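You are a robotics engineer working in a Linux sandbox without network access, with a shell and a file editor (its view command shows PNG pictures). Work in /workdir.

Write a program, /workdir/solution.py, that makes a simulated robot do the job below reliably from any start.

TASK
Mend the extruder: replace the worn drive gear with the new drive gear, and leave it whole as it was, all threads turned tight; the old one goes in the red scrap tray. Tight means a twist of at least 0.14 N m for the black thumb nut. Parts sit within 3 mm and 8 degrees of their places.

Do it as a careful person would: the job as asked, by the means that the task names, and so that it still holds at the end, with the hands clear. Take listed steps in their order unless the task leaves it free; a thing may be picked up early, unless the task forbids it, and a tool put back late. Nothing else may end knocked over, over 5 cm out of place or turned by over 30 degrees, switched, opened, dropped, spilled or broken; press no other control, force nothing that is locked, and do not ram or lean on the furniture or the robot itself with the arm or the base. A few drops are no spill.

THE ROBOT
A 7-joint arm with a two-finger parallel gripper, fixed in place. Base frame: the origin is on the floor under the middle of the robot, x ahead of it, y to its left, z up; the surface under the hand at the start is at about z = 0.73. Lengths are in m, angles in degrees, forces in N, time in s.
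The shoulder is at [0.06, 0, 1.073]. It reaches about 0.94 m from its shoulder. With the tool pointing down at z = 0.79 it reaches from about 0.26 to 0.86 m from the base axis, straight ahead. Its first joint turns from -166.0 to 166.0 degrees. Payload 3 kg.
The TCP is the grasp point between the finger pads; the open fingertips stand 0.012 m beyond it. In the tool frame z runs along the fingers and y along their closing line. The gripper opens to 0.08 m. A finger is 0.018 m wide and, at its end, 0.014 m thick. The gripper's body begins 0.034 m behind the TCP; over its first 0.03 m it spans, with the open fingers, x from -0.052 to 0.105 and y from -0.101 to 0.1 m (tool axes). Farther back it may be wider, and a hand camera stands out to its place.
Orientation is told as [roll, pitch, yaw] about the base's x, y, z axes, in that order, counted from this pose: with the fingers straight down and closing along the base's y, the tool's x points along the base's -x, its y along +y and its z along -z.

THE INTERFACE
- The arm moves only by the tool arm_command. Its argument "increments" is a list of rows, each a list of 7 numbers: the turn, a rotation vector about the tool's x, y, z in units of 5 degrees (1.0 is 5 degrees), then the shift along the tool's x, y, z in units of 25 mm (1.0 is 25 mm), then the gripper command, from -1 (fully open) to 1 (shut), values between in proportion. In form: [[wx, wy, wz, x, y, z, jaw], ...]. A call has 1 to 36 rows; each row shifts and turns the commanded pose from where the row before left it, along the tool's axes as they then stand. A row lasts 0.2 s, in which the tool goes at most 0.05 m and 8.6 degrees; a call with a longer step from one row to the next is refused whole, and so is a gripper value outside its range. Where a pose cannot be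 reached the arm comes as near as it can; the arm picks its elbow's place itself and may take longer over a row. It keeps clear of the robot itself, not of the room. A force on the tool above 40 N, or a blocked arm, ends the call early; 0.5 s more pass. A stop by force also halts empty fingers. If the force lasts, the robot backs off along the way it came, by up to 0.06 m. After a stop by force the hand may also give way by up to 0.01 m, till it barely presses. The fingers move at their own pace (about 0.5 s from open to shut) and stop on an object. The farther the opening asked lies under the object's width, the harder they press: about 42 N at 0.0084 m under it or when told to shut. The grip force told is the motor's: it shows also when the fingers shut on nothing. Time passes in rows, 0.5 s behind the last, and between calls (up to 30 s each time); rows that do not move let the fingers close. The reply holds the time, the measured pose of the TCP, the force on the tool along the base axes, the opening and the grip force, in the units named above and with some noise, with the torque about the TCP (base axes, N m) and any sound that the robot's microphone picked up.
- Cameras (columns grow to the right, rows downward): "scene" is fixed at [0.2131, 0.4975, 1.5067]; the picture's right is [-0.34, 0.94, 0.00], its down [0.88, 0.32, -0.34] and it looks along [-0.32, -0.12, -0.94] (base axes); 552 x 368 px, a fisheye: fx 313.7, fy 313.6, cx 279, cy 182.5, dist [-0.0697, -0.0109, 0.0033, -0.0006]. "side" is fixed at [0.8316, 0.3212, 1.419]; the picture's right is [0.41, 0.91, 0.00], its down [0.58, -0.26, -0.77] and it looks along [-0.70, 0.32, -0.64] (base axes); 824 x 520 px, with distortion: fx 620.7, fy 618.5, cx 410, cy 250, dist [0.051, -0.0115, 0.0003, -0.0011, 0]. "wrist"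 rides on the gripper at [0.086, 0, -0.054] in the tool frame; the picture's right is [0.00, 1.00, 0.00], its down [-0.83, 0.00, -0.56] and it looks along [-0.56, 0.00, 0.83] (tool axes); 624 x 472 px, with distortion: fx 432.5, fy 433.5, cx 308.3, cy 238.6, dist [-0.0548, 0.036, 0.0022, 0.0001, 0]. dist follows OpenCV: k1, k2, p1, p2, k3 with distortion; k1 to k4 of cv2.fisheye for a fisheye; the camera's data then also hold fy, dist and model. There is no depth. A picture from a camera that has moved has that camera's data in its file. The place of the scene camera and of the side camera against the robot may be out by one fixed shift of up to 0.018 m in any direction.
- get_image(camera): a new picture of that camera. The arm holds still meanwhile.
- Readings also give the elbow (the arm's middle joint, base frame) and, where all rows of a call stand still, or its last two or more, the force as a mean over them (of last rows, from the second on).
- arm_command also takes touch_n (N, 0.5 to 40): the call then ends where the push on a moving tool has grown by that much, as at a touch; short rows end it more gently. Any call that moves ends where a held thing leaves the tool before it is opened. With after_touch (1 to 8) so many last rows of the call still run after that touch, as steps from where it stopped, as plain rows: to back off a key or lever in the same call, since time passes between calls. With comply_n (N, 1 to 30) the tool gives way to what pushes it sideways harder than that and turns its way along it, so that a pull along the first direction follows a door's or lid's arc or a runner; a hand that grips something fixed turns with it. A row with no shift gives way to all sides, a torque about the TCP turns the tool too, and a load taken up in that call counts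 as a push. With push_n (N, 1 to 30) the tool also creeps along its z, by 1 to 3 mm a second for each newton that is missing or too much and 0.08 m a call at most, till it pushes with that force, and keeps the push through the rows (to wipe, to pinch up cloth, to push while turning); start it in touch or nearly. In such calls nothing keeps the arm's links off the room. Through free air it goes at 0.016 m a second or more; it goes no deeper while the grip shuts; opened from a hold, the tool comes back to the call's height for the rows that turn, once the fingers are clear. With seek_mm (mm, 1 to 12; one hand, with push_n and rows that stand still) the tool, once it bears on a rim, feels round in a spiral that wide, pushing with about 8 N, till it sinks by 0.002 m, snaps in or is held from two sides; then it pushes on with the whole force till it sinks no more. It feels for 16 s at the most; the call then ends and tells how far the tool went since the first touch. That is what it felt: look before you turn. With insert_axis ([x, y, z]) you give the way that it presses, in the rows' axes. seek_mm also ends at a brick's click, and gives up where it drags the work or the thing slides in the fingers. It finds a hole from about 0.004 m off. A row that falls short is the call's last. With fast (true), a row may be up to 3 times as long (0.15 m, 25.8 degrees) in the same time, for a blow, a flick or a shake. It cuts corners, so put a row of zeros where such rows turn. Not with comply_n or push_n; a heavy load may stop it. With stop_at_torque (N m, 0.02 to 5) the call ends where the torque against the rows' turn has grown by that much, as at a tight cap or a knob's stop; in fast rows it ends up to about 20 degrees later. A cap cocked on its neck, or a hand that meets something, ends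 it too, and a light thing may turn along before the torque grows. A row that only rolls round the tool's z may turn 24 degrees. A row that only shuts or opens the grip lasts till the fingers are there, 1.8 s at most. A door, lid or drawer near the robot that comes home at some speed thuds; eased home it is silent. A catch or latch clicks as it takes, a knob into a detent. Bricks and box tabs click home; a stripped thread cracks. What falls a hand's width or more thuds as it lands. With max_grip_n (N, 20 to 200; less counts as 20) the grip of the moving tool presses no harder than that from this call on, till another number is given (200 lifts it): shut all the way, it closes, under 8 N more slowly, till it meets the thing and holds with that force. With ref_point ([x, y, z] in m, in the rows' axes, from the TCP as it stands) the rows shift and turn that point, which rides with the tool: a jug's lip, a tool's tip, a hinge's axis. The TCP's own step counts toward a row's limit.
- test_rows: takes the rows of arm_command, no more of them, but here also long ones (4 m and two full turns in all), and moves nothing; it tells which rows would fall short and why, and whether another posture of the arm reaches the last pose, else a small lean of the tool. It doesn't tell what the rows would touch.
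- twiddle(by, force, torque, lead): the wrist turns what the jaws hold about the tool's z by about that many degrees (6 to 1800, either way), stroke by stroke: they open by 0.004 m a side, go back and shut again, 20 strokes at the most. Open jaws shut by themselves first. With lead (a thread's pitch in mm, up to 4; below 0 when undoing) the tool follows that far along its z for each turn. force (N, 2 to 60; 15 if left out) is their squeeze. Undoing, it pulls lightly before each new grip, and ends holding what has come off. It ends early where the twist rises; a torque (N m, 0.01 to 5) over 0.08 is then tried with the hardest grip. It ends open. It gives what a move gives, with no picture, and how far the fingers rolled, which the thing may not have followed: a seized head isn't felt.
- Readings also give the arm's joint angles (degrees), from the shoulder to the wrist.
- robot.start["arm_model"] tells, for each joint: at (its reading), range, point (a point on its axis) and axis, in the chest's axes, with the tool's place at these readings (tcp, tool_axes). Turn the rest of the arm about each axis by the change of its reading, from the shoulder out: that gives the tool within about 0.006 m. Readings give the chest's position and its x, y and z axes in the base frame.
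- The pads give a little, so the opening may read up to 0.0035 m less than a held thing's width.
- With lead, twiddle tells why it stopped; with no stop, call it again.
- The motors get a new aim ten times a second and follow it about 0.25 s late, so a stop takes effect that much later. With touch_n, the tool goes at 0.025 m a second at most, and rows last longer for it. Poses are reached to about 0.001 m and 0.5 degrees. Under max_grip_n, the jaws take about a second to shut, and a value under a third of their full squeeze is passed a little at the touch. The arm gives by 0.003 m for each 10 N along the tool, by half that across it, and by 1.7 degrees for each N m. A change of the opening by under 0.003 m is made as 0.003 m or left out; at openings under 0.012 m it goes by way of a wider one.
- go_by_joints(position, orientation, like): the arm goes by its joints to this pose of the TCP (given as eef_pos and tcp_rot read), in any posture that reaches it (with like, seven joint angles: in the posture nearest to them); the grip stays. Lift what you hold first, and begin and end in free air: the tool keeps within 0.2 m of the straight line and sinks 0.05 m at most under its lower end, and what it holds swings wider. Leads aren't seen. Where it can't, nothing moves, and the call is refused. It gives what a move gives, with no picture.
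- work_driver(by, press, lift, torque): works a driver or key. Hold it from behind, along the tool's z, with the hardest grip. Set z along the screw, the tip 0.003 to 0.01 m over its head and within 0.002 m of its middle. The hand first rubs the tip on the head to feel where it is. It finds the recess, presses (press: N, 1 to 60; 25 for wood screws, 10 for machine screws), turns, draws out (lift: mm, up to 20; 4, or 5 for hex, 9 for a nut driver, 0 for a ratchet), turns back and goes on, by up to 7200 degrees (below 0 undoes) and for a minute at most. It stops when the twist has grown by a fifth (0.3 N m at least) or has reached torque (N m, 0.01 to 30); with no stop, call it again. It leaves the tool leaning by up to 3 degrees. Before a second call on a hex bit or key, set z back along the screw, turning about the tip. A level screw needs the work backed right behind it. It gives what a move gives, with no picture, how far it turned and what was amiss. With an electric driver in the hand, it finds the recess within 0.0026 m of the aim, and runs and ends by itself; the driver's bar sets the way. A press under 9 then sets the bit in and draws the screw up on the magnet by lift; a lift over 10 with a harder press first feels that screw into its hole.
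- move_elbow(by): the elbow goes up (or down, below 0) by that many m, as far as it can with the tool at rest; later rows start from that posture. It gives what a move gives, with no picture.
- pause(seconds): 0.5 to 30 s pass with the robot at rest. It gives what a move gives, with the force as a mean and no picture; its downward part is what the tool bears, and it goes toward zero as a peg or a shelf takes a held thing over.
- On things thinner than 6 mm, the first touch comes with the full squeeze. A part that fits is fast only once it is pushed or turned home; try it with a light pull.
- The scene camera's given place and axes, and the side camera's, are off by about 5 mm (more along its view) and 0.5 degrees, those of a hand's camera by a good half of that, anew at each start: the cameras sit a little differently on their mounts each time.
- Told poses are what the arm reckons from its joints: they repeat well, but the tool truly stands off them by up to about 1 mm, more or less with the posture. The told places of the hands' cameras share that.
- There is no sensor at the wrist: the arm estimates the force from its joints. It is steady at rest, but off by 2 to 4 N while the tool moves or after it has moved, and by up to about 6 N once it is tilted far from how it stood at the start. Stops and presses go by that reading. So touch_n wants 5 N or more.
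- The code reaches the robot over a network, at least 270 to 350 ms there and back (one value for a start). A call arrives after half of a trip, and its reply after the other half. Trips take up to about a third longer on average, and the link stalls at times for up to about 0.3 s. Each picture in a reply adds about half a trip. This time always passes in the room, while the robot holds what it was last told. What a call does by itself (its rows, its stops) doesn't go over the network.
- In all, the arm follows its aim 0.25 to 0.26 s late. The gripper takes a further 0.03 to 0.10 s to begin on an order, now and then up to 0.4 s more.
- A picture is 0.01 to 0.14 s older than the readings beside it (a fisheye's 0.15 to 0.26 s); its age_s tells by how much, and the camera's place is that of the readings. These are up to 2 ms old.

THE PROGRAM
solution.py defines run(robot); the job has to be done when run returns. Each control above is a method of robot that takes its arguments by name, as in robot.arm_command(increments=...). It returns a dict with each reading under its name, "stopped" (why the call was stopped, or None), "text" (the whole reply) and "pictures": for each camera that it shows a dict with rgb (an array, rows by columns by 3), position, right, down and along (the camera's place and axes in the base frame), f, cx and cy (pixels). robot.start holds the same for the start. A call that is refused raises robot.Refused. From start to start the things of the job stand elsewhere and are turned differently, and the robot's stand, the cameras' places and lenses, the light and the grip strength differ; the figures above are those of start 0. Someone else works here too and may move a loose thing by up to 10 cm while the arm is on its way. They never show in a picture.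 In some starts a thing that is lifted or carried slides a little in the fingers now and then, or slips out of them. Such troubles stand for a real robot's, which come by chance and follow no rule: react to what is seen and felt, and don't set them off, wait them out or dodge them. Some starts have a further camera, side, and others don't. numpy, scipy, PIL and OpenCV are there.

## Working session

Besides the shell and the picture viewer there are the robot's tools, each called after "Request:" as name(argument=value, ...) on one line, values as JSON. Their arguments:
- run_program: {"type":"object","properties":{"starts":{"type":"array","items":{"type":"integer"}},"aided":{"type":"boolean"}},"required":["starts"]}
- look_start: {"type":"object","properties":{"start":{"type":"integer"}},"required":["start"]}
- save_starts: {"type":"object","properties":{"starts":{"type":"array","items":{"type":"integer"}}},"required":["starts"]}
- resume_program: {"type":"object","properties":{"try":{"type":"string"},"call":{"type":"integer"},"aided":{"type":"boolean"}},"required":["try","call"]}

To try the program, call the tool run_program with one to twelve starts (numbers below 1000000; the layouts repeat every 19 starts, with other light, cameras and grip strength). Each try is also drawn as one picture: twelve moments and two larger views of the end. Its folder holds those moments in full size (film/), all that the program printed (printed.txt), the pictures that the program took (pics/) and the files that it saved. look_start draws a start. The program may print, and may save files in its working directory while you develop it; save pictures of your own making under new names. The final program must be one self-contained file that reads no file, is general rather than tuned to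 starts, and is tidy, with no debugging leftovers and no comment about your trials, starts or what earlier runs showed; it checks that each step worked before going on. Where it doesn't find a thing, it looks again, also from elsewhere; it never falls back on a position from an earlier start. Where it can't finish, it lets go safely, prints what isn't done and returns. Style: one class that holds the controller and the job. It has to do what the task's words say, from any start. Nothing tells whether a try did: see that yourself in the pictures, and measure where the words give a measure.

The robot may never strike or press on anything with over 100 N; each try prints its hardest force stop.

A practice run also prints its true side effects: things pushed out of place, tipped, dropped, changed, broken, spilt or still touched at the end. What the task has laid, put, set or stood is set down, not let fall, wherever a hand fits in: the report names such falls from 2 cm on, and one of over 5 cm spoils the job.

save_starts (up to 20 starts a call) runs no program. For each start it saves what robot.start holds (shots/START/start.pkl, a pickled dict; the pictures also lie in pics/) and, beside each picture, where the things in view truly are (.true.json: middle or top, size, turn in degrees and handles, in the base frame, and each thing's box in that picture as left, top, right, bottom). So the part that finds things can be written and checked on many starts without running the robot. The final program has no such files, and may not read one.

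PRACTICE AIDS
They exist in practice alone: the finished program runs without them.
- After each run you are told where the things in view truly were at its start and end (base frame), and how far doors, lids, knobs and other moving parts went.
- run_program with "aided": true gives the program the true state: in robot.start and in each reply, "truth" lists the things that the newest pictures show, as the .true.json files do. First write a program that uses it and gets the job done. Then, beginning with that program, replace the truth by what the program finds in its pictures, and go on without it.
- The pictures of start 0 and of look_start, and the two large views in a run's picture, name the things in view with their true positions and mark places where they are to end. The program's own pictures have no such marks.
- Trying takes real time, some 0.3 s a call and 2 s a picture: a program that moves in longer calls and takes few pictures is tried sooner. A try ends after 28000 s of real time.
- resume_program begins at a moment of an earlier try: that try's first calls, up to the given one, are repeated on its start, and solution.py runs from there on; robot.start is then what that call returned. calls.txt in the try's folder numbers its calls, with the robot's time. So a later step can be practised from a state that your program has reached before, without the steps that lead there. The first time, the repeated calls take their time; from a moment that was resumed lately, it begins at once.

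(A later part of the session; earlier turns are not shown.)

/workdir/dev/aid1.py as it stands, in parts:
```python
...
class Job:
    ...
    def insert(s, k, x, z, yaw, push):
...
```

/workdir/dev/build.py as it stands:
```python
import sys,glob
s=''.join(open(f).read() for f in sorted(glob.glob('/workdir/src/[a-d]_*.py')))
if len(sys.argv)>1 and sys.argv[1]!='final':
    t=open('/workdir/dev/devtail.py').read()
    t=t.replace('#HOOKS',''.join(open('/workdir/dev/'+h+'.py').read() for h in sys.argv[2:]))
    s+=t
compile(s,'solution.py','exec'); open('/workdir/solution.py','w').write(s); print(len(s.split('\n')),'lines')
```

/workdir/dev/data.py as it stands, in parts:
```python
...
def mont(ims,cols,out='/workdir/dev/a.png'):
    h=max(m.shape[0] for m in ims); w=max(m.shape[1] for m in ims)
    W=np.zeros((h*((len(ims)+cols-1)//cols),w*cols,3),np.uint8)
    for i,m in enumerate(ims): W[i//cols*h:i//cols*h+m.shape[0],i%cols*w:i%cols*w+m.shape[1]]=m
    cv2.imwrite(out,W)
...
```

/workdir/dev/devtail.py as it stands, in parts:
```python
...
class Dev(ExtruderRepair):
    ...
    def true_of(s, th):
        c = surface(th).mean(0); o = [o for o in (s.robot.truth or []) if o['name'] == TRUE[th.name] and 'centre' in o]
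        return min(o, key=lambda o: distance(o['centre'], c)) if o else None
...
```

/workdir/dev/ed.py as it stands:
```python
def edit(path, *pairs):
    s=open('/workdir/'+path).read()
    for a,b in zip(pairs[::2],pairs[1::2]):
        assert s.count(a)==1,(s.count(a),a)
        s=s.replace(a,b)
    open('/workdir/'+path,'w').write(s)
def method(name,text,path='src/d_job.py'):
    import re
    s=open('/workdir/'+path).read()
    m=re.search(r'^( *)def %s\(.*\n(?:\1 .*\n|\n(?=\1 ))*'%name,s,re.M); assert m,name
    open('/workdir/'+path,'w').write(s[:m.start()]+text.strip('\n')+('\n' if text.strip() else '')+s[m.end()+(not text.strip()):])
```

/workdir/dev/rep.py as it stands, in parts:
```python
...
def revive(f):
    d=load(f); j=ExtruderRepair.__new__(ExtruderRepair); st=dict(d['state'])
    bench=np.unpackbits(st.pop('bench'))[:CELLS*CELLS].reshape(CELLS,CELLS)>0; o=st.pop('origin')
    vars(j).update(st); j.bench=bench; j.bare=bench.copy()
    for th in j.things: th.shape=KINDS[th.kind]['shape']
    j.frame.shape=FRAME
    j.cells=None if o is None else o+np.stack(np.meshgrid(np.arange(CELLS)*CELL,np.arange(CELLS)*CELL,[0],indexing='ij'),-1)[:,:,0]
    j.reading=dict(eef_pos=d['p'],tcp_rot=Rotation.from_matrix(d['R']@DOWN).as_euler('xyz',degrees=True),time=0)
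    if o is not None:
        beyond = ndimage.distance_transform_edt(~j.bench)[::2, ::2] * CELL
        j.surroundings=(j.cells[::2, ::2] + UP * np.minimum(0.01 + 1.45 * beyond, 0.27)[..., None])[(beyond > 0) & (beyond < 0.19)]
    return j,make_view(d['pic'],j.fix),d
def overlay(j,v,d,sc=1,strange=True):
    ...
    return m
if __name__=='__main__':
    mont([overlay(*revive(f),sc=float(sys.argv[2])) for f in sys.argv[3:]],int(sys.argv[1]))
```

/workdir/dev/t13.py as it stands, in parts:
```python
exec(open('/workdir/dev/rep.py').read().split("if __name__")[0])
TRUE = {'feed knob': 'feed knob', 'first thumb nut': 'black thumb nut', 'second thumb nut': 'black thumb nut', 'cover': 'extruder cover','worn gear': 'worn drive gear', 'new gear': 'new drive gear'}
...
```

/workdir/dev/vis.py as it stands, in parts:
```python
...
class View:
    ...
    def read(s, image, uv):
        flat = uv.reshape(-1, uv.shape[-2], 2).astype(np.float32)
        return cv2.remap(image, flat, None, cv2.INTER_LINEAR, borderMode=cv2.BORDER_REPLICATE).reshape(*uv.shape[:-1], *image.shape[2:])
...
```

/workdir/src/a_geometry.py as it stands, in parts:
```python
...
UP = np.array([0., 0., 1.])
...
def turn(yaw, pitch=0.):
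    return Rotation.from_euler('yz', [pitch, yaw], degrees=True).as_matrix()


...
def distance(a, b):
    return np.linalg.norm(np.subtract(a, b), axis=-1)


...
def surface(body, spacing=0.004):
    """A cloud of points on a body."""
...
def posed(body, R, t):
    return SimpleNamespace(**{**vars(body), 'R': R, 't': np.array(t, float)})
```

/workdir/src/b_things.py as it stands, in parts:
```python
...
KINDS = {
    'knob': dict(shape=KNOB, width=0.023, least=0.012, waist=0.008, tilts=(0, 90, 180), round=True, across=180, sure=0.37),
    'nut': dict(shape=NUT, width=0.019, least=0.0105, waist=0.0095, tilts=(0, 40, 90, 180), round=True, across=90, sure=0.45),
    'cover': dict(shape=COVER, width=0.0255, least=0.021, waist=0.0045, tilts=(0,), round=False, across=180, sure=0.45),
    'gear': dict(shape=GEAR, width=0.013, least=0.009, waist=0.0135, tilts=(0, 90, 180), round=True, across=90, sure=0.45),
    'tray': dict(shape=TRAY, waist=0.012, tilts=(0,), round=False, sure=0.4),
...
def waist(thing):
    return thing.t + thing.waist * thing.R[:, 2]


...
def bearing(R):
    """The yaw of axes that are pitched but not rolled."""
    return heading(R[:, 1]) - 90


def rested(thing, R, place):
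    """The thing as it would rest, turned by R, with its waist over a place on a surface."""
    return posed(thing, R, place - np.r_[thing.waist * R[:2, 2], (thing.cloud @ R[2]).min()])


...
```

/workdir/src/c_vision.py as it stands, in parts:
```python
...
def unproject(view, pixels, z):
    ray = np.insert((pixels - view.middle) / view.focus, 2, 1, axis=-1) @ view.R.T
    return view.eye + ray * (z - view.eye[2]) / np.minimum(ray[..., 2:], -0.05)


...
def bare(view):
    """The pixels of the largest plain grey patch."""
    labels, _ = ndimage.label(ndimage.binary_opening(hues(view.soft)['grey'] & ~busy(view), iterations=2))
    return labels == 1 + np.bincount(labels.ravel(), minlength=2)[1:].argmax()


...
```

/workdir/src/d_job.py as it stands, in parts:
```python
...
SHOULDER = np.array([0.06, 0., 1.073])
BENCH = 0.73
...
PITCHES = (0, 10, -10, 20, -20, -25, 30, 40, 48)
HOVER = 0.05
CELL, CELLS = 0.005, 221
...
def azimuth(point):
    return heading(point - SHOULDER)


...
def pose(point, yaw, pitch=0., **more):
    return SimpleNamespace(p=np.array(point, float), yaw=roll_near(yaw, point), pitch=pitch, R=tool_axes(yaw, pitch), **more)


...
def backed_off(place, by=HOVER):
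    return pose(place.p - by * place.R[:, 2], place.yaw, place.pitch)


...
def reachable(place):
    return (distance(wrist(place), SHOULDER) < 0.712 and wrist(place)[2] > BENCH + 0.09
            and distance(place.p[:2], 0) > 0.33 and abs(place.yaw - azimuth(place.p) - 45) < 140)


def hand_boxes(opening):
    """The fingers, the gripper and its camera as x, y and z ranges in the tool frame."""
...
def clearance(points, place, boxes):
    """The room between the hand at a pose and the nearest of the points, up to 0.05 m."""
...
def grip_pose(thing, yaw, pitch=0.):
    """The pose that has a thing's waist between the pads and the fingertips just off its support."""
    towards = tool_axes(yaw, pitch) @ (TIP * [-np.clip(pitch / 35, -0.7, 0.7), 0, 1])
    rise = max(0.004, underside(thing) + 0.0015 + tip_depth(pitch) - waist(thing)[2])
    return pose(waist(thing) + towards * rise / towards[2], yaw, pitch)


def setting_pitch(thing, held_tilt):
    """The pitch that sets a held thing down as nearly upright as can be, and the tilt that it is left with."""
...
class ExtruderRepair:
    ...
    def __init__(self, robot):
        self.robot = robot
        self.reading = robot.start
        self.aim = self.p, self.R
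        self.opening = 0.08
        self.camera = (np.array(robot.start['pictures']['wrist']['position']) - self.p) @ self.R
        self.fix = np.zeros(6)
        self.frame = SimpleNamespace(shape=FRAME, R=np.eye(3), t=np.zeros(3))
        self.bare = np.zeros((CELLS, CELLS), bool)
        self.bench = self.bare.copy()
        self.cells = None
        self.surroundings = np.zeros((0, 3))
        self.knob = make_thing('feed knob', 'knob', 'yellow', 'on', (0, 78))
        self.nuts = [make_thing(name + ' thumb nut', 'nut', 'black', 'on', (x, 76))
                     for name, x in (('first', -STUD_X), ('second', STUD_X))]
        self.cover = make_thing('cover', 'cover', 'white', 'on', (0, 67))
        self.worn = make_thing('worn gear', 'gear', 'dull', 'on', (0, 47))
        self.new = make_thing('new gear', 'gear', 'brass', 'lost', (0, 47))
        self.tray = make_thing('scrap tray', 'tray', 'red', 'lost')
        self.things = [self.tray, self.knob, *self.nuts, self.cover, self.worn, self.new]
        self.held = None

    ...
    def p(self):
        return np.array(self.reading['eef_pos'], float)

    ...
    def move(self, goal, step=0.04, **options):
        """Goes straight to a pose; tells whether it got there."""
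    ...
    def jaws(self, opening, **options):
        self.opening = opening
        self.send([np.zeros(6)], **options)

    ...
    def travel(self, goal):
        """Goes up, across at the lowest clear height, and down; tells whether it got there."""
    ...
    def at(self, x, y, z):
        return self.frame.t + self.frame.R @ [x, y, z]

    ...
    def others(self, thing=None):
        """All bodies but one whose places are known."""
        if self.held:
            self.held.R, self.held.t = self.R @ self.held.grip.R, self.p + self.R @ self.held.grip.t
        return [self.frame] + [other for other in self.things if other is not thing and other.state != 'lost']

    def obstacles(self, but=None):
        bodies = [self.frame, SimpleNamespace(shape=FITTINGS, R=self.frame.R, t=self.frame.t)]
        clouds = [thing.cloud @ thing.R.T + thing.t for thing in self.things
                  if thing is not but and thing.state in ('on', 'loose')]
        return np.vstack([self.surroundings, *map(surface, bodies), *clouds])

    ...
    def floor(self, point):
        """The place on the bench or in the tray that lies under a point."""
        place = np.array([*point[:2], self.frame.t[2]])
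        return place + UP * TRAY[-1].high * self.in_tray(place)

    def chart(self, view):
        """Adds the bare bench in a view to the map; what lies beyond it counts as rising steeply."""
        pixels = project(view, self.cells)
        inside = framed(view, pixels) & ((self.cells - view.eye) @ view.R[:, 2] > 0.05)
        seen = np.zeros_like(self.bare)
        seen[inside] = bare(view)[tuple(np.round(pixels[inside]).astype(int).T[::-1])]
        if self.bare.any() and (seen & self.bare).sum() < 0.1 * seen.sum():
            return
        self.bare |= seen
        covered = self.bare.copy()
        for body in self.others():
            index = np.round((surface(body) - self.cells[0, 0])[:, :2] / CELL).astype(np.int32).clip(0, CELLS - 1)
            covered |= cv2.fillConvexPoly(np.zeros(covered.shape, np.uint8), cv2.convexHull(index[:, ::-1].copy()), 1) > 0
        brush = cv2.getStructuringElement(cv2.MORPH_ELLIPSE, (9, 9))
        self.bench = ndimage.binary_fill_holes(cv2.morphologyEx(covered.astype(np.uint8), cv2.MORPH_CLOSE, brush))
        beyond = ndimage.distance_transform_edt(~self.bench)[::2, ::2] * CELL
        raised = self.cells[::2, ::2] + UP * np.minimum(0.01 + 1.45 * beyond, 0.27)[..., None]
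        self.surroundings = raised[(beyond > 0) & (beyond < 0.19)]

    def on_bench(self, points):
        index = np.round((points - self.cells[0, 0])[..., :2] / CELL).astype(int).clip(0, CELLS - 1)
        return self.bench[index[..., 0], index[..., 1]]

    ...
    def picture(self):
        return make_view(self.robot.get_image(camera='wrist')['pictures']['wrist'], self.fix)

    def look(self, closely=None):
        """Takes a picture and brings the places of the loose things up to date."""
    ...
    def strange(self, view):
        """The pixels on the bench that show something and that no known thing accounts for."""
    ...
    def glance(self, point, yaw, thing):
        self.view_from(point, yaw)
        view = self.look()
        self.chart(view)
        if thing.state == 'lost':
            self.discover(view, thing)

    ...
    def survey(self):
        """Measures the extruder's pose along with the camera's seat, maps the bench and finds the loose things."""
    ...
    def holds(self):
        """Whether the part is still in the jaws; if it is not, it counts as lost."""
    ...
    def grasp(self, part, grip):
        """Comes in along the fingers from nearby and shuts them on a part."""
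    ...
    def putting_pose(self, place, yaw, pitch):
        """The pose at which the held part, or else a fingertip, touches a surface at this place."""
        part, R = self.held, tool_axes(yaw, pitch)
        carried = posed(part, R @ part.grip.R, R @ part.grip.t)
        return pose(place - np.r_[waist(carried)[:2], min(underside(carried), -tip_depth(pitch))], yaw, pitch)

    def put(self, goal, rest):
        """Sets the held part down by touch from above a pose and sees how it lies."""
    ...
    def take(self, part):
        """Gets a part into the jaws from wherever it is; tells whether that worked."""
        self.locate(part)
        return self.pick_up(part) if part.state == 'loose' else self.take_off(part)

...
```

View /workdir/dev/a.png

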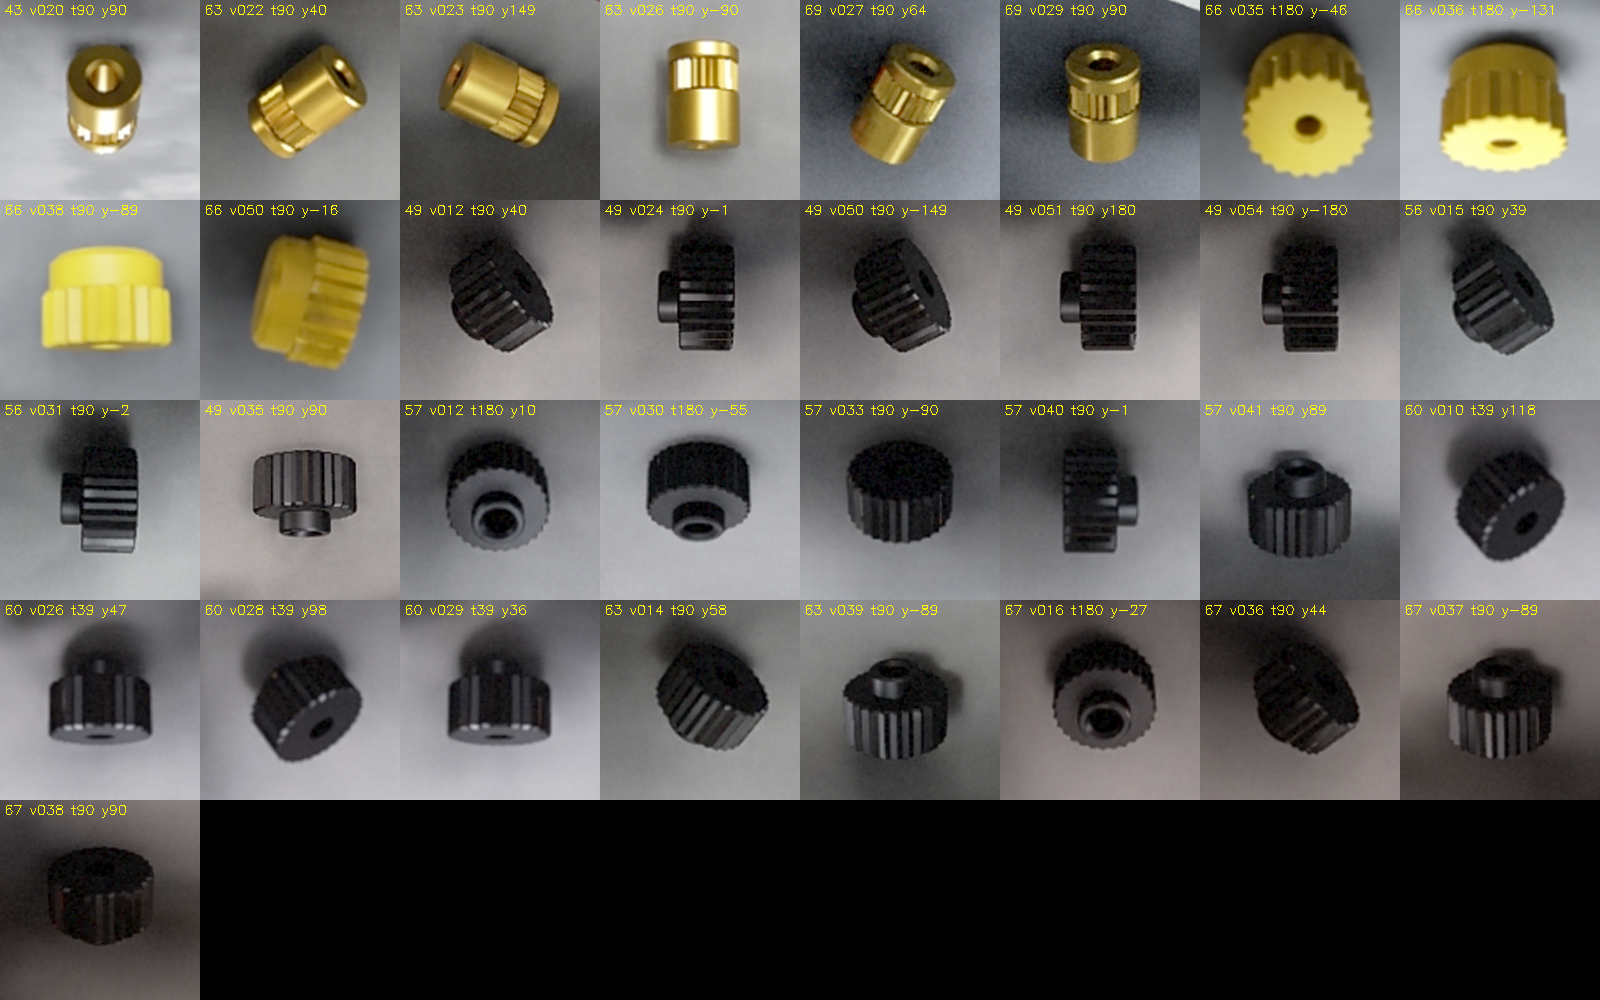

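```bash
cd /workdir && export OMP_NUM_THREADS=1 && cat > dev/t15.py <<'E'
exec(open('/workdir/dev/rep.py').read().split("if __name__")[0])
ims=[]
for run in sorted(glob.glob('/workdir/runs/028_*')):
    f=sorted(glob.glob(run+'/v*put*.pkl'))[3]; j,v,d=revive(f)
    m=np.zeros((CELLS,CELLS,3),np.uint8); m[j.bench]=120
    ix=lambda p:np.round((p-j.cells[0,0])[...,:2]/CELL).astype(int).clip(0,CELLS-1)
    for b in j.others():
        i=ix(surface(b)); m[i[:,0],i[:,1]]=(0,255,0)
    points=j.obstacles(); low=points[points[:,2]<BENCH+0.06]; n=0
    for x in np.arange(-0.24,0.25,0.04):
        for y in np.arange(-0.26,-0.05,0.04):
            s=j.at(x,y,0)
            if not j.on_bench(s) or distance(low[:,:2],s[:2]).min()<0.05: continue
            ok=[yaw for yaw in range(0,360,30) if all(reachable(backed_off(g)) and reachable(g) and clearance(points,g,hand_boxes(0.037))>0.008 for g in (pose(s+UP*0.016,yaw,p) for p in (-25,48)))]
            i=ix(s); m[i[0],i[1]]=(0,0,255) if not ok else (255,255,255); n+=len(ok)
    i=ix(SHOULDER+0.4*turn(azimuth(j.frame.t))[:,0]); m[i[0]-1:i[0]+2,i[1]-1:i[1]+2]=(255,0,255)
    m=cv2.resize(m[::-1,::-1],(400,400),interpolation=0); cv2.putText(m,'%s %d'%(run[-2:],n),(5,15),0,0.5,(0,255,255)); ims.append(m)
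mont(ims,4)
E
time python dev/t15.py
```

```text
Traceback (most recent call last):
  File "/workdir/dev/t15.py", line 4, in <module>
    f=sorted(glob.glob(run+'/v*put*.pkl'))[3]; j,v,d=revive(f)
      ~~~~~~~~~~~~~~~~~~~~~~~~~~~~~~~~~~~~^^^
IndexError: list index out of range

real	0m1.094s
user	0m1.007s
sys	0m0.054s
```

View /workdir/dev/a.png

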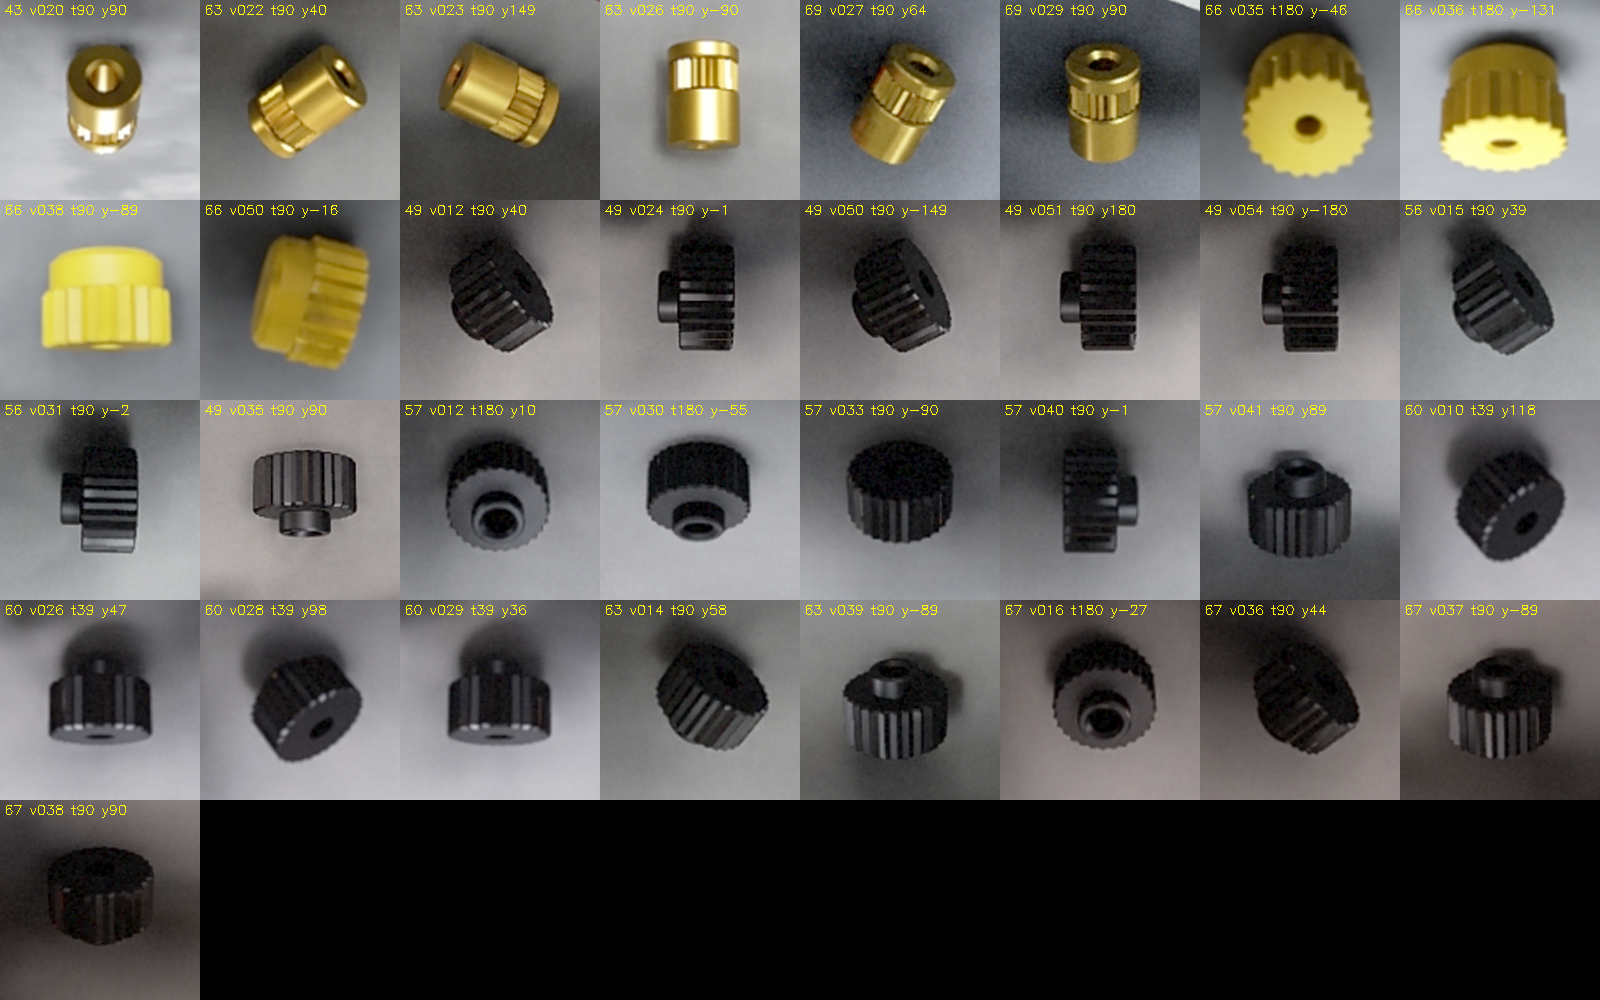

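```bash
cd /workdir && export OMP_NUM_THREADS=1 && sed -i "s#f=sorted(glob.glob(run+'/v\*put\*.pkl'))\[3\]#f=sorted(glob.glob(run+'/v*install*.pkl'))[0]#" dev/t15.py && time python dev/t15.py && echo OK
```

```text
OK
real	0m2.608s
user	0m2.533s
sys	0m0.061s
```

View /workdir/dev/a.png

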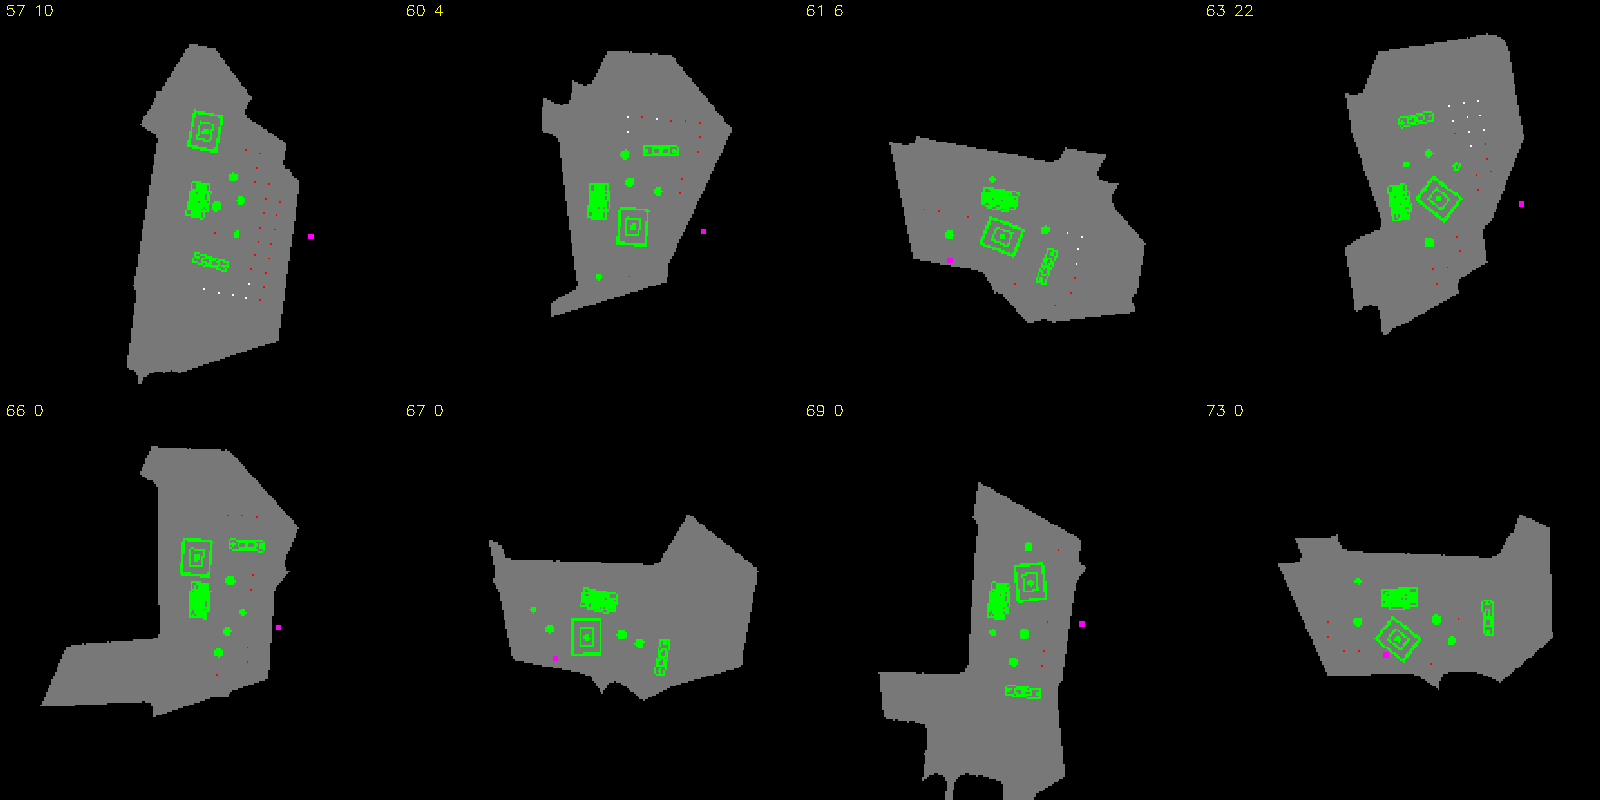

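```bash
cd /workdir && export OMP_NUM_THREADS=1 && sed -n '/DROP new/,$p' runs/028_start61/log.txt | grep "found\|picture\|track\|> glance" | cut -c1-150 | head -24; sed -n '/DROP first thumb nut .-38/,$p' runs/028_start73/log.txt | grep "found\|picture\|track\|LOST" | cut -c1-150 | head -16
```

```text
 376.4 #215    picture 20
 376.4 #215   > glance [0.598, -0.376, 0.91] -34.9502 new gear
 380.0 #218    picture 21
 380.0 #218    found feed knob loose [0.6181, -0.3888, 0.7414] tilt 90 yaw -119 | true err [128.1, -157.8, 2.4] tilt 0 yaw 133.0
 380.0 #218   > glance [0.494, -0.389, 0.94] -9.6509 new gear
 383.8 #221    picture 22
 383.8 #221   > glance [0.533, -0.396, 0.92] -99.6509 new gear
 390.6 #224    picture 23
 390.6 #224   > glance [0.533, -0.396, 0.92] 80.3491 new gear
 398.1 #226    picture 24
 398.1 #226   > glance [0.366, -0.367, 0.98] -9.6509 new gear
 404.5 #229    picture 25
 404.5 #229   > glance [0.533, -0.396, 0.88] 145.3491 new gear
 413.0 #232    picture 26
 420.0 #235    picture 27
 426.4 #237    picture 28
 434.8 #239    picture 29
 434.8 #239   > glance [0.444, -0.563, 0.97] -9.6509 new gear
 443.5 #242    picture 30
 443.5 #242   > glance [0.504, -0.208, 0.97] -9.6509 new gear
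 448.2 #244    picture 31
 448.2 #244   > glance [0.291, -0.507, 0.98] -9.6509 new gear
 454.1 #247    picture 32
 454.1 #247   > glance [0.342, -0.211, 0.98] -9.6509 new gear
 501.6 #287   LOST FROM JAWS first thumb nut 0.0 mount
 508.2 #290    picture 31
 511.4 #293    picture 32
 515.6 #296    picture 33
 522.4 #299    picture 34
 529.2 #301    picture 35
 535.9 #304    picture 36
 535.9 #304    found first thumb nut loose [0.5993, -0.1688, 0.7378] tilt 40 yaw 146 | true err [113.3, 103.2, 0.8] tilt 0 yaw 152.0
 541.7 #307    picture 37
 541.7 #307    track first thumb nut loose [0.6009, -0.1719, 0.7378] tilt 40 yaw 146 | true err [114.9, 100.1, 0.8] tilt 0 yaw 152.0
 545.9 #310    picture 38
 545.9 #310    track first thumb nut loose [0.6027, -0.1714, 0.7378] tilt 40 yaw 146 | true err [116.7, 100.6, 0.8] tilt 0 yaw 152.0
 553.7 #313   picture 39
 553.7 #313   track first thumb nut loose [0.6027, -0.1714, 0.7378] tilt 40 yaw 146 | true err [116.7, 100.6, 0.8] tilt 0 yaw 152.0
 571.8 #323    picture 40
 571.8 #323    track first thumb nut loose [0.6042, -0.1643, 0.7391] tilt 90 yaw -121 | true err [118.2, 107.7, 2.1] tilt 0 yaw 152.0
```

```bash
cd /workdir && export OMP_NUM_THREADS=1 && sed -n '/DROP new/,$p' runs/028_start61/log.txt | head -9 | cut -c1-150; grep -n "GONE" runs/028_start61/log.txt; python dev/rep.py 3 0.8 runs/028_start61/v02[01]*.pkl runs/028_start73/v03[1478]*.pkl
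```

```text
 370.1 #209    DROP new gear [-30, 60, 93]
 374.0 #212    LOST FROM JAWS new gear 0.0 park
 374.0 #212  < mount False 
 374.0 #212  > search new gear
 374.0 #212   > check_stud new gear
 376.4 #215    picture 20
 376.4 #215   > glance [0.598, -0.376, 0.91] -34.9502 new gear
 380.0 #218    picture 21
 380.0 #218    found feed knob loose [0.6181, -0.3888, 0.7414] tilt 90 yaw -119 | true err [128.1, -157.8, 2.4] tilt 0 yaw 133.0
87: 339.3 #188   GONE feed knob
153: 487.6 #262    GONE new gear
```

View /workdir/dev/a.png

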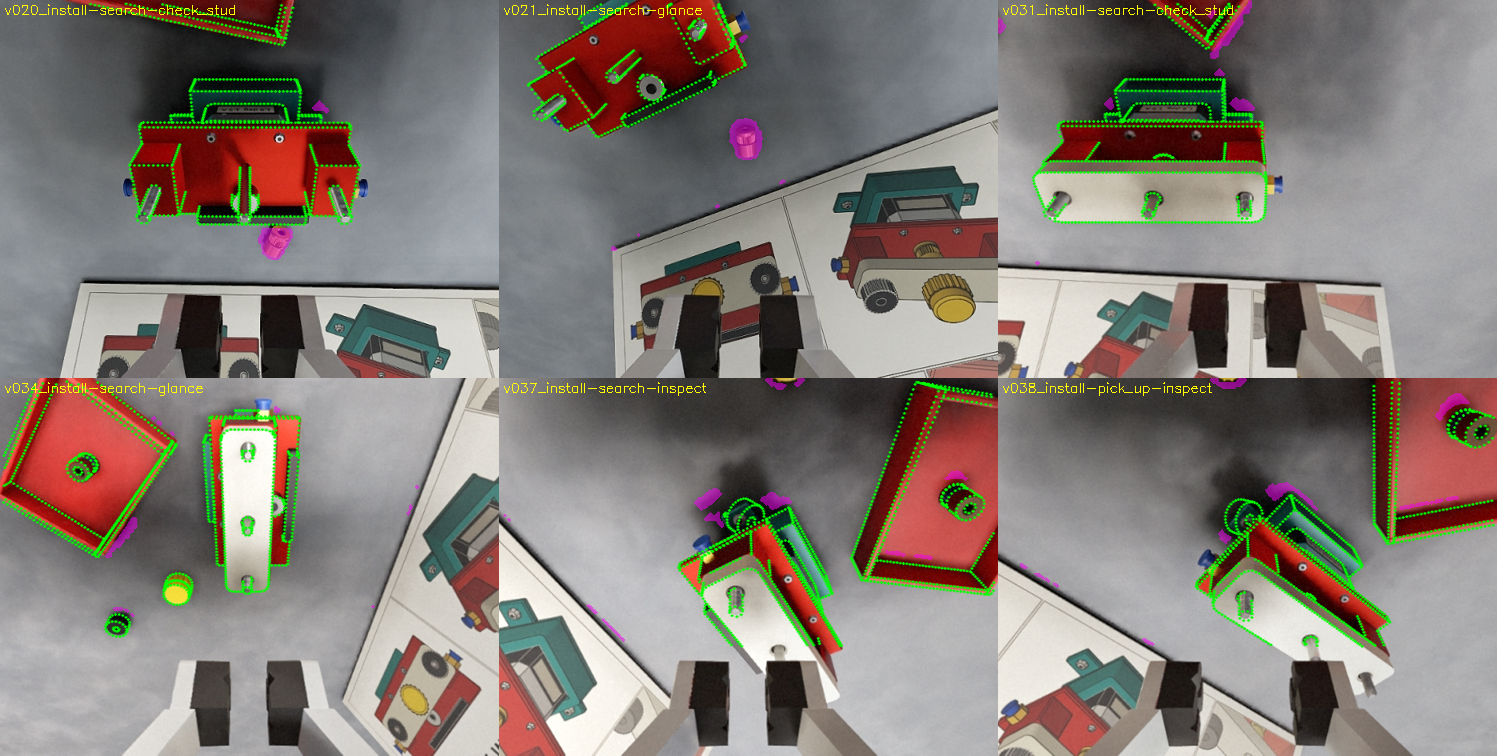

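```bash
cd /workdir && export OMP_NUM_THREADS=1 && python - <<'E'
import sys; sys.path.insert(0,'dev')
from ed import *
edit('src/d_job.py',
'''        beyond = ndimage.distance_transform_edt(~self.bench)[::2, ::2] * CELL
        raised = self.cells[::2, ::2] + UP * np.minimum(0.01 + 1.45 * beyond, 0.27)[..., None]
        self.surroundings = raised[(beyond > 0) & (beyond < 0.19)]
''','''
    def surroundings(self):
        """Points on what lies beyond the bare bench: it rises steeply, except between the work and the robot."""
        cells, beyond = self.cells[::2, ::2], ndimage.distance_transform_edt(~self.bench)[::2, ::2] * CELL
        most = np.where((cells - self.frame.t) @ self.frame.R[:, 1] > -0.06, 0.27, 0.035)
        return (cells + UP * np.minimum(0.01 + 1.45 * beyond, most)[..., None])[(beyond > 0) & (beyond < 0.19)]
''',
'"""Adds the bare bench in a view to the map; what lies beyond it counts as rising steeply."""','"""Adds the bare bench in a view to the map."""',
"        self.surroundings = np.zeros((0, 3))\n","",
"np.vstack([self.surroundings, *map(surface, bodies), *clouds])","np.vstack([self.surroundings(), *map(surface, bodies), *clouds])",
"        self.bench = self.bare.copy()\n","        self.bench = ~self.bare\n")
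method('park','''
    def plan_park(self, pitch, rest, shunned):
        """A pose for setting the held part down; if it will not be upright, with room for turning it further."""
        part, points = self.held, self.obstacles()
        boxes = hand_boxes(part.width + 0.014)
        low = np.vstack([points[points[:, 2] < BENCH + 0.06], *shunned])
        room = 0.1 if rest else 0.045 + part.cloud[:, 0].max()
        spots = [self.at(x, y, 0) for x in np.arange(-0.28, 0.29, 0.02) for y in np.arange(-0.26, -0.05, 0.02)]
        spots = [spot for spot in spots if self.on_bench(spot)]
        spots.sort(key=lambda spot: distance(spot, self.frame.t) - 10 * min(distance(low[:, :2], spot[:2]).min(), room))
        for enough, leans in ((0.01, (min(PITCHES), max(PITCHES)) * bool(rest)), (0.002, ())):
            for spot in spots[:200]:
                sideways = azimuth(spot) + np.array([90, 70, 110, -70])
                for yaw in sideways if rest or abs(pitch) > 25 else self.yaw(np.array([90, 120, 60, 150, 30])):
                    places = [self.putting_pose(spot, yaw, pitch)] + [pose(spot + 0.016 * UP, yaw, lean) for lean in leans]
                    if all(reachable(place) and clearance(points, place, boxes) > enough for place in places):
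                        return places[0]
        raise RuntimeError(f'there is no free spot for the {part.name}')

    def park(self):
        """Sets the held part down on a free spot of the bench, as upright as the wrist allows."""
        part, shunned = self.held, []
        pitch, rest = setting_pitch(part, part.grip.tilt)
        for _ in range(5):
            goal = self.plan_park(pitch * (abs(pitch) > 3), rest, shunned)
            arrived = self.travel(pose(goal.p + UP * HOVER, goal.yaw, goal.pitch))
            if not self.holds():
                return
            marks = unproject(view := self.look(), np.argwhere(self.strange(view))[:, ::-1], self.frame.t[2])
            free = (distance(marks[:, :2], goal.p[:2]) < 0.025).sum() < 300
            if arrived and free and clearance(self.obstacles(), goal, hand_boxes(part.width + 0.014)) > 0.001:
                self.put(goal, rest)
            if not self.held:
                return
            shunned.append(goal.p[None])
        raise RuntimeError(f'the {part.name} could not be set down')
''')
edit('src/d_job.py',"            marks = unproject(view := self.look(), np","            view = self.look()\n            marks = unproject(view, np")
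edit('dev/rep.py','''    if o is not None:
        beyond = ndimage.distance_transform_edt(~j.bench)[::2, ::2] * CELL
        j.surroundings=(j.cells[::2, ::2] + UP * np.minimum(0.01 + 1.45 * beyond, 0.27)[..., None])[(beyond > 0) & (beyond < 0.19)]
''','',"time=0)","time=0,gripper_width=0.02)",
"    for th in j.things: th.shape=KINDS[th.kind]['shape']\n","    for th in j.things:\n        vars(th).update(KINDS[th.kind]); th.cloud=surface(posed(th,np.eye(3),np.zeros(3)))\n")
E
python dev/t15.py; python - <<'E'
import cv2; m=cv2.imread('/workdir/dev/a.png'); cv2.imwrite('/workdir/dev/a.png',cv2.resize(m,None,fx=0.75,fy=0.75,interpolation=cv2.INTER_AREA))
E
cat > dev/h_poses.py <<'E'
def _run(s):
    s.survey()
    def shoot(part,label):
        R=part.R.copy(); w=waist(part)
        s.jaws(part.width+0.011)
        for k,yaw in enumerate(azimuth(w)+np.array([-80,-35,10,55,100,145])+s.rng.uniform(-10,10)):
            g=pose([*w[:2],s.frame.t[2]+(0.08,0.08,0.08,0.08,0.08,0.19)[(k+s.n)%6]],yaw)
            if reachable(g) and clearance(s.obstacles(),g,s.boxes())>0.005 and s.travel(g):
                s.stack.append('pose%s'%label); s.stack.append(part.name.replace(' ','_')); s.picture(); s.stack.pop(); s.stack.pop()
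    def sync(part,R):
        s.robot.get_image(camera='wrist'); o=s.true_of(part); t=np.degrees(np.arccos(R[2,2]))
        if not o or abs(o['tilt']-t)>20: print(part.name,'unexpected',o and o['tilt'],t); return False
        if abs(t-90)<20:
            b=bearing(R); R=turn(b+(o['yaw']+90-b+90)%180-90,np.degrees(np.arctan2(R[:,2]@turn(b)[:,0],R[2,2])))
        mid=(part.cloud.min(0)+part.cloud.max(0))/2; g=rested(part,R,s.floor(np.array(o['centre'])+R@(part.waist*UP-mid)))
        part.R,part.t,part.state=g.R,g.t,'loose'; return True
    s.rng=np.random.default_rng(int(abs(s.p).sum()*1e4))
    for part in (s.knob,s.nuts[0],s.new):
        if not s.take(part): continue
        goal=s.plan_park(0,90,[]); yaw=goal.yaw; spot=s.floor(goal.p)
        s.travel(pose(goal.p+UP*HOVER,yaw)); s.put(goal,0)
        if not sync(part,turn(yaw)): continue
        shoot(part,0)
        for t in (90,180):
            if not sync(part,part.R): break
            y=yaw if t==90 else yaw+(bearing(part.R)-yaw+90)%180-90
            grip=grip_pose(part,y,-25); s.jaws(part.width+0.014)
            if not(s.travel(backed_off(grip)) and s.grasp(part,grip)): print('grasp failed'); break
            s.move(backed_off(grip),0.012); goal=s.putting_pose(spot,yaw,48)
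            if not s.travel(pose(goal.p+UP*HOVER,yaw,48)): print('travel failed')
            s.put(goal,t)
            if s.held or not sync(part,turn(yaw,t)): break
            shoot(part,t)
Dev.run=_run
E
python dev/build.py dev h_poses
```

```text
1444 lines
```

Request:
run_program(starts=[76,81,83,87,89,93], aided=true)

```text
start 76: the program ran to its end; ended at 425 s after 254 calls; force stops 0; side effects: ext nut1 is still touched; picture: runs/029_start76/film.png
truly, at the start (base frame, m): new drive gear middle [0.188, 0.586, 0.739], turned -101.0 degrees; extruder cover middle [0.284, 0.689, 0.801], turned -11.0 degrees; black thumb nut middle [0.246, 0.697, 0.813], turned -11.0 degrees; black thumb nut middle [0.322, 0.682, 0.813], turned -11.0 degrees; feed knob middle [0.284, 0.689, 0.817], turned -11.0 degrees; red scrap tray top [0.474, 0.672, 0.734], turned -11.0 degrees; blue fuse middle [-0.082, 0.714, 0.749], turned -11.0 degrees; red fuse middle [-0.133, 0.724, 0.749], turned -11.0 degrees; grey relay middle [-0.099, 0.766, 0.753], turned -11.0 degrees
truly, at the end (base frame, m): new drive gear middle [0.252, 0.62, 0.737], turned -50.0 degrees; extruder cover middle [0.284, 0.689, 0.801], turned -11.0 degrees; black thumb nut middle [0.112, 0.665, 0.737], turned -14.0 degrees; black thumb nut middle [0.322, 0.682, 0.813], turned -9.0 degrees; feed knob middle [0.319, 0.54, 0.739], turned -28.0 degrees; worn drive gear middle [0.284, 0.689, 0.786], turned -11.0 degrees; red scrap tray top [0.474, 0.672, 0.734], turned -11.0 degrees; red scrap tray middle [0.474, 0.672, 0.742], turned -11.0 degrees; extruder leaflet middle [0.265, 0.937, 0.863], turned -10.0 degrees; blue fuse middle [-0.082, 0.714, 0.749], turned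 -11.0 degrees; grey relay middle [-0.099, 0.766, 0.753], turned -11.0 degrees; fuse holder middle [-0.098, 0.77, 0.738], turned -11.0 degrees; green terminal plug middle [-0.088, 0.819, 0.748], turned -11.0 degrees; red fuse middle [-0.133, 0.724, 0.749], turned -11.0 degrees
116 GONE feed knob
feed knob unexpected 0 90.0
342 GONE first thumb nut
394 LOST FROM JAWS new gear 0.0 put
solution.py:1413: RuntimeWarning: invalid value encountered in arccos
  s.robot.get_image(camera='wrist'); o=s.true_of(part); t=np.degrees(np.arccos(R[2,2]))
grasp failed
time 425 calls 254 pictures 44 cpu 10

start 81: the program ran to its end; ended at 331 s after 189 calls; force stops 0; side effects: none; picture: runs/029_start81/film.png
truly, at the start (base frame, m): new drive gear middle [0.136, 0.541, 0.739], turned 173.0 degrees; extruder cover middle [0.16, 0.733, 0.801], turned 8.0 degrees; black thumb nut middle [0.121, 0.728, 0.813], turned 8.0 degrees; black thumb nut middle [0.198, 0.739, 0.813], turned 8.0 degrees; feed knob middle [0.16, 0.733, 0.817], turned 8.0 degrees; worn drive gear middle [0.16, 0.733, 0.786], turned 8.0 degrees; red scrap tray top [0.256, 0.671, 0.734], turned 62.0 degrees; red scrap tray middle [0.256, 0.671, 0.742], turned 62.0 degrees
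truly, at the end (base frame, m): 
solution.py:1413: RuntimeWarning: invalid value encountered in arccos
  s.robot.get_image(camera='wrist'); o=s.true_of(part); t=np.degrees(np.arccos(R[2,2]))
167 GONE feed knob
grasp failed
time 330 calls 189 pictures 31 cpu 7

start 83: the program ran to its end; ended at 433 s after 256 calls; force stops 0; side effects: none; picture: runs/029_start83/film.png
truly, at the start (base frame, m): new drive gear middle [0.029, 0.687, 0.739], turned -155.0 degrees; extruder cover middle [0.19, 0.741, 0.801], turned -1.0 degrees; black thumb nut middle [0.151, 0.742, 0.813], turned -1.0 degrees; black thumb nut middle [0.229, 0.74, 0.813], turned -1.0 degrees; feed knob middle [0.19, 0.741, 0.817], turned -1.0 degrees; worn drive gear middle [0.19, 0.741, 0.786], turned -1.0 degrees; red scrap tray top [0.316, 0.761, 0.734], turned 125.0 degrees
truly, at the end (base frame, m): 
134 GONE feed knob
feed knob unexpected 0 90.0
350 GONE first thumb nut
433 LOST FROM JAWS new gear 0.0 grasp
grasp failed
time 433 calls 256 pictures 44 cpu 9

start 87: the program ran to its end; ended at 339 s after 211 calls; force stops 0; side effects: none; picture: runs/029_start87/film.png
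truly, at the start (base frame, m): new drive gear middle [0.476, -0.281, 0.739], turned 52.0 degrees; extruder cover middle [0.582, -0.298, 0.801], turned -93.0 degrees; black thumb nut middle [0.584, -0.259, 0.813], turned -93.0 degrees; black thumb nut middle [0.58, -0.337, 0.813], turned -93.0 degrees; feed knob middle [0.582, -0.298, 0.817], turned -93.0 degrees; worn drive gear middle [0.582, -0.298, 0.786], turned -93.0 degrees; red scrap tray top [0.579, -0.416, 0.734], turned 29.0 degrees; red scrap tray middle [0.579, -0.416, 0.742], turned 29.0 degrees
truly, at the end (base frame, m): new drive gear middle [0.396, -0.3, 0.739], turned 50.0 degrees; extruder cover middle [0.582, -0.298, 0.801], turned -93.0 degrees; black thumb nut middle [0.48, -0.553, 0.737], turned 87.0 degrees; black thumb nut middle [0.58, -0.337, 0.813], turned -93.0 degrees; feed knob middle [0.396, -0.441, 0.739], turned -150.0 degrees; worn drive gear middle [0.582, -0.298, 0.786], turned -93.0 degrees; red scrap tray top [0.579, -0.416, 0.734], turned 29.0 degrees; red scrap tray middle [0.579, -0.416, 0.742], turned 29.0 degrees; extruder leaflet middle [0.8, -0.304, 0.863], turned -86.0 degrees; fuse holder middle [0.606, 0.091, 0.738], turned -93.0 degrees; green terminal plug middle [0.656, 0.089, 0.748], turned -93.0 degrees
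104 GONE feed knob
feed knob unexpected 0 90.0
338 GONE new gear
time 338 calls 211 pictures 37 cpu 8

start 89: the program ran to its end; ended at 531 s after 314 calls; force stops 0; side effects: none; picture: runs/029_start89/film.png
truly, at the start (base frame, m): new drive gear middle [0.024, 0.585, 0.739], turned 166.0 degrees; extruder cover middle [0.246, 0.7, 0.801], turned -3.0 degrees; black thumb nut middle [0.207, 0.702, 0.813], turned -3.0 degrees; black thumb nut middle [0.285, 0.698, 0.813], turned -3.0 degrees; feed knob middle [0.246, 0.7, 0.817], turned -3.0 degrees; red scrap tray top [0.339, 0.619, 0.734], turned -168.0 degrees; blue fuse middle [-0.12, 0.673, 0.749], turned -3.0 degrees; red fuse middle [-0.172, 0.676, 0.749], turned -3.0 degrees; grey relay middle [-0.144, 0.722, 0.753], turned -3.0 degrees; fuse holder middle [-0.143, 0.726, 0.738], turned -3.0 degrees; green terminal plug middle [-0.141, 0.776, 0.748], turned -3.0 degrees
truly, at the end (base frame, m): new drive gear middle [0.034, 0.572, 0.739], turned -100.0 degrees; extruder cover middle [0.246, 0.7, 0.801], turned -3.0 degrees; black thumb nut middle [0.099, 0.647, 0.737], turned -110.0 degrees; black thumb nut middle [0.285, 0.698, 0.813], turned -3.0 degrees; feed knob middle [0.199, 0.554, 0.739], turned -29.0 degrees; red scrap tray top [0.339, 0.619, 0.734], turned -168.0 degrees; blue fuse middle [-0.12, 0.673, 0.749], turned -3.0 degrees; red fuse middle [-0.172, 0.676, 0.749], turned -3.0 degrees; grey relay middle [-0.144, 0.722, 0.753], turned -3.0 degrees; fuse holder middle [-0.143, 0.726, 0.738], turned -3.0 degrees; green terminal plug middle [-0.141, 0.776, 0.748], turned -3.0 degrees; red scrap tray middle [0.339, 0.619, 0.742], turned -168.0 degrees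; extruder leaflet middle [0.291, 0.85, 0.863], turned -9.0 degrees; fan bridge middle [-0.328, 0.832, 0.751], turned -3.0 degrees
121 GONE feed knob
feed knob unexpected 0 90.0
solution.py:1413: RuntimeWarning: invalid value encountered in arccos
  s.robot.get_image(camera='wrist'); o=s.true_of(part); t=np.degrees(np.arccos(R[2,2]))
338 GONE first thumb nut
time 530 calls 314 pictures 59 cpu 12

start 93: the program ran to its end; ended at 494 s after 299 calls; force stops 1, the hardest at 48 N; side effects: ext nut1 is still touched; picture: runs/029_start93/film.png
truly, at the start (base frame, m): new drive gear middle [0.237, 0.756, 0.739], turned 105.0 degrees; extruder cover middle [0.323, 0.694, 0.801], turned -4.0 degrees; black thumb nut middle [0.284, 0.697, 0.813], turned -4.0 degrees; black thumb nut middle [0.362, 0.692, 0.813], turned -4.0 degrees; feed knob middle [0.323, 0.694, 0.817], turned -4.0 degrees; worn drive gear middle [0.323, 0.694, 0.786], turned -4.0 degrees; red scrap tray top [0.372, 0.601, 0.734], turned -51.0 degrees; red scrap tray middle [0.372, 0.601, 0.742], turned -51.0 degrees; blue fuse middle [-0.043, 0.67, 0.749], turned -4.0 degrees; grey relay middle [-0.066, 0.72, 0.753], turned -4.0 degrees; red fuse middle [-0.095, 0.673, 0.749], turned -4.0 degrees; fuse holder middle [-0.066, 0.724, 0.738], turned -4.0 degrees; green terminal plug middle [-0.063, 0.773, 0.748], turned -4.0 degrees
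truly, at the end (base frame, m): 
grasp failed
time 494 calls 299 pictures 58 cpu 12
```

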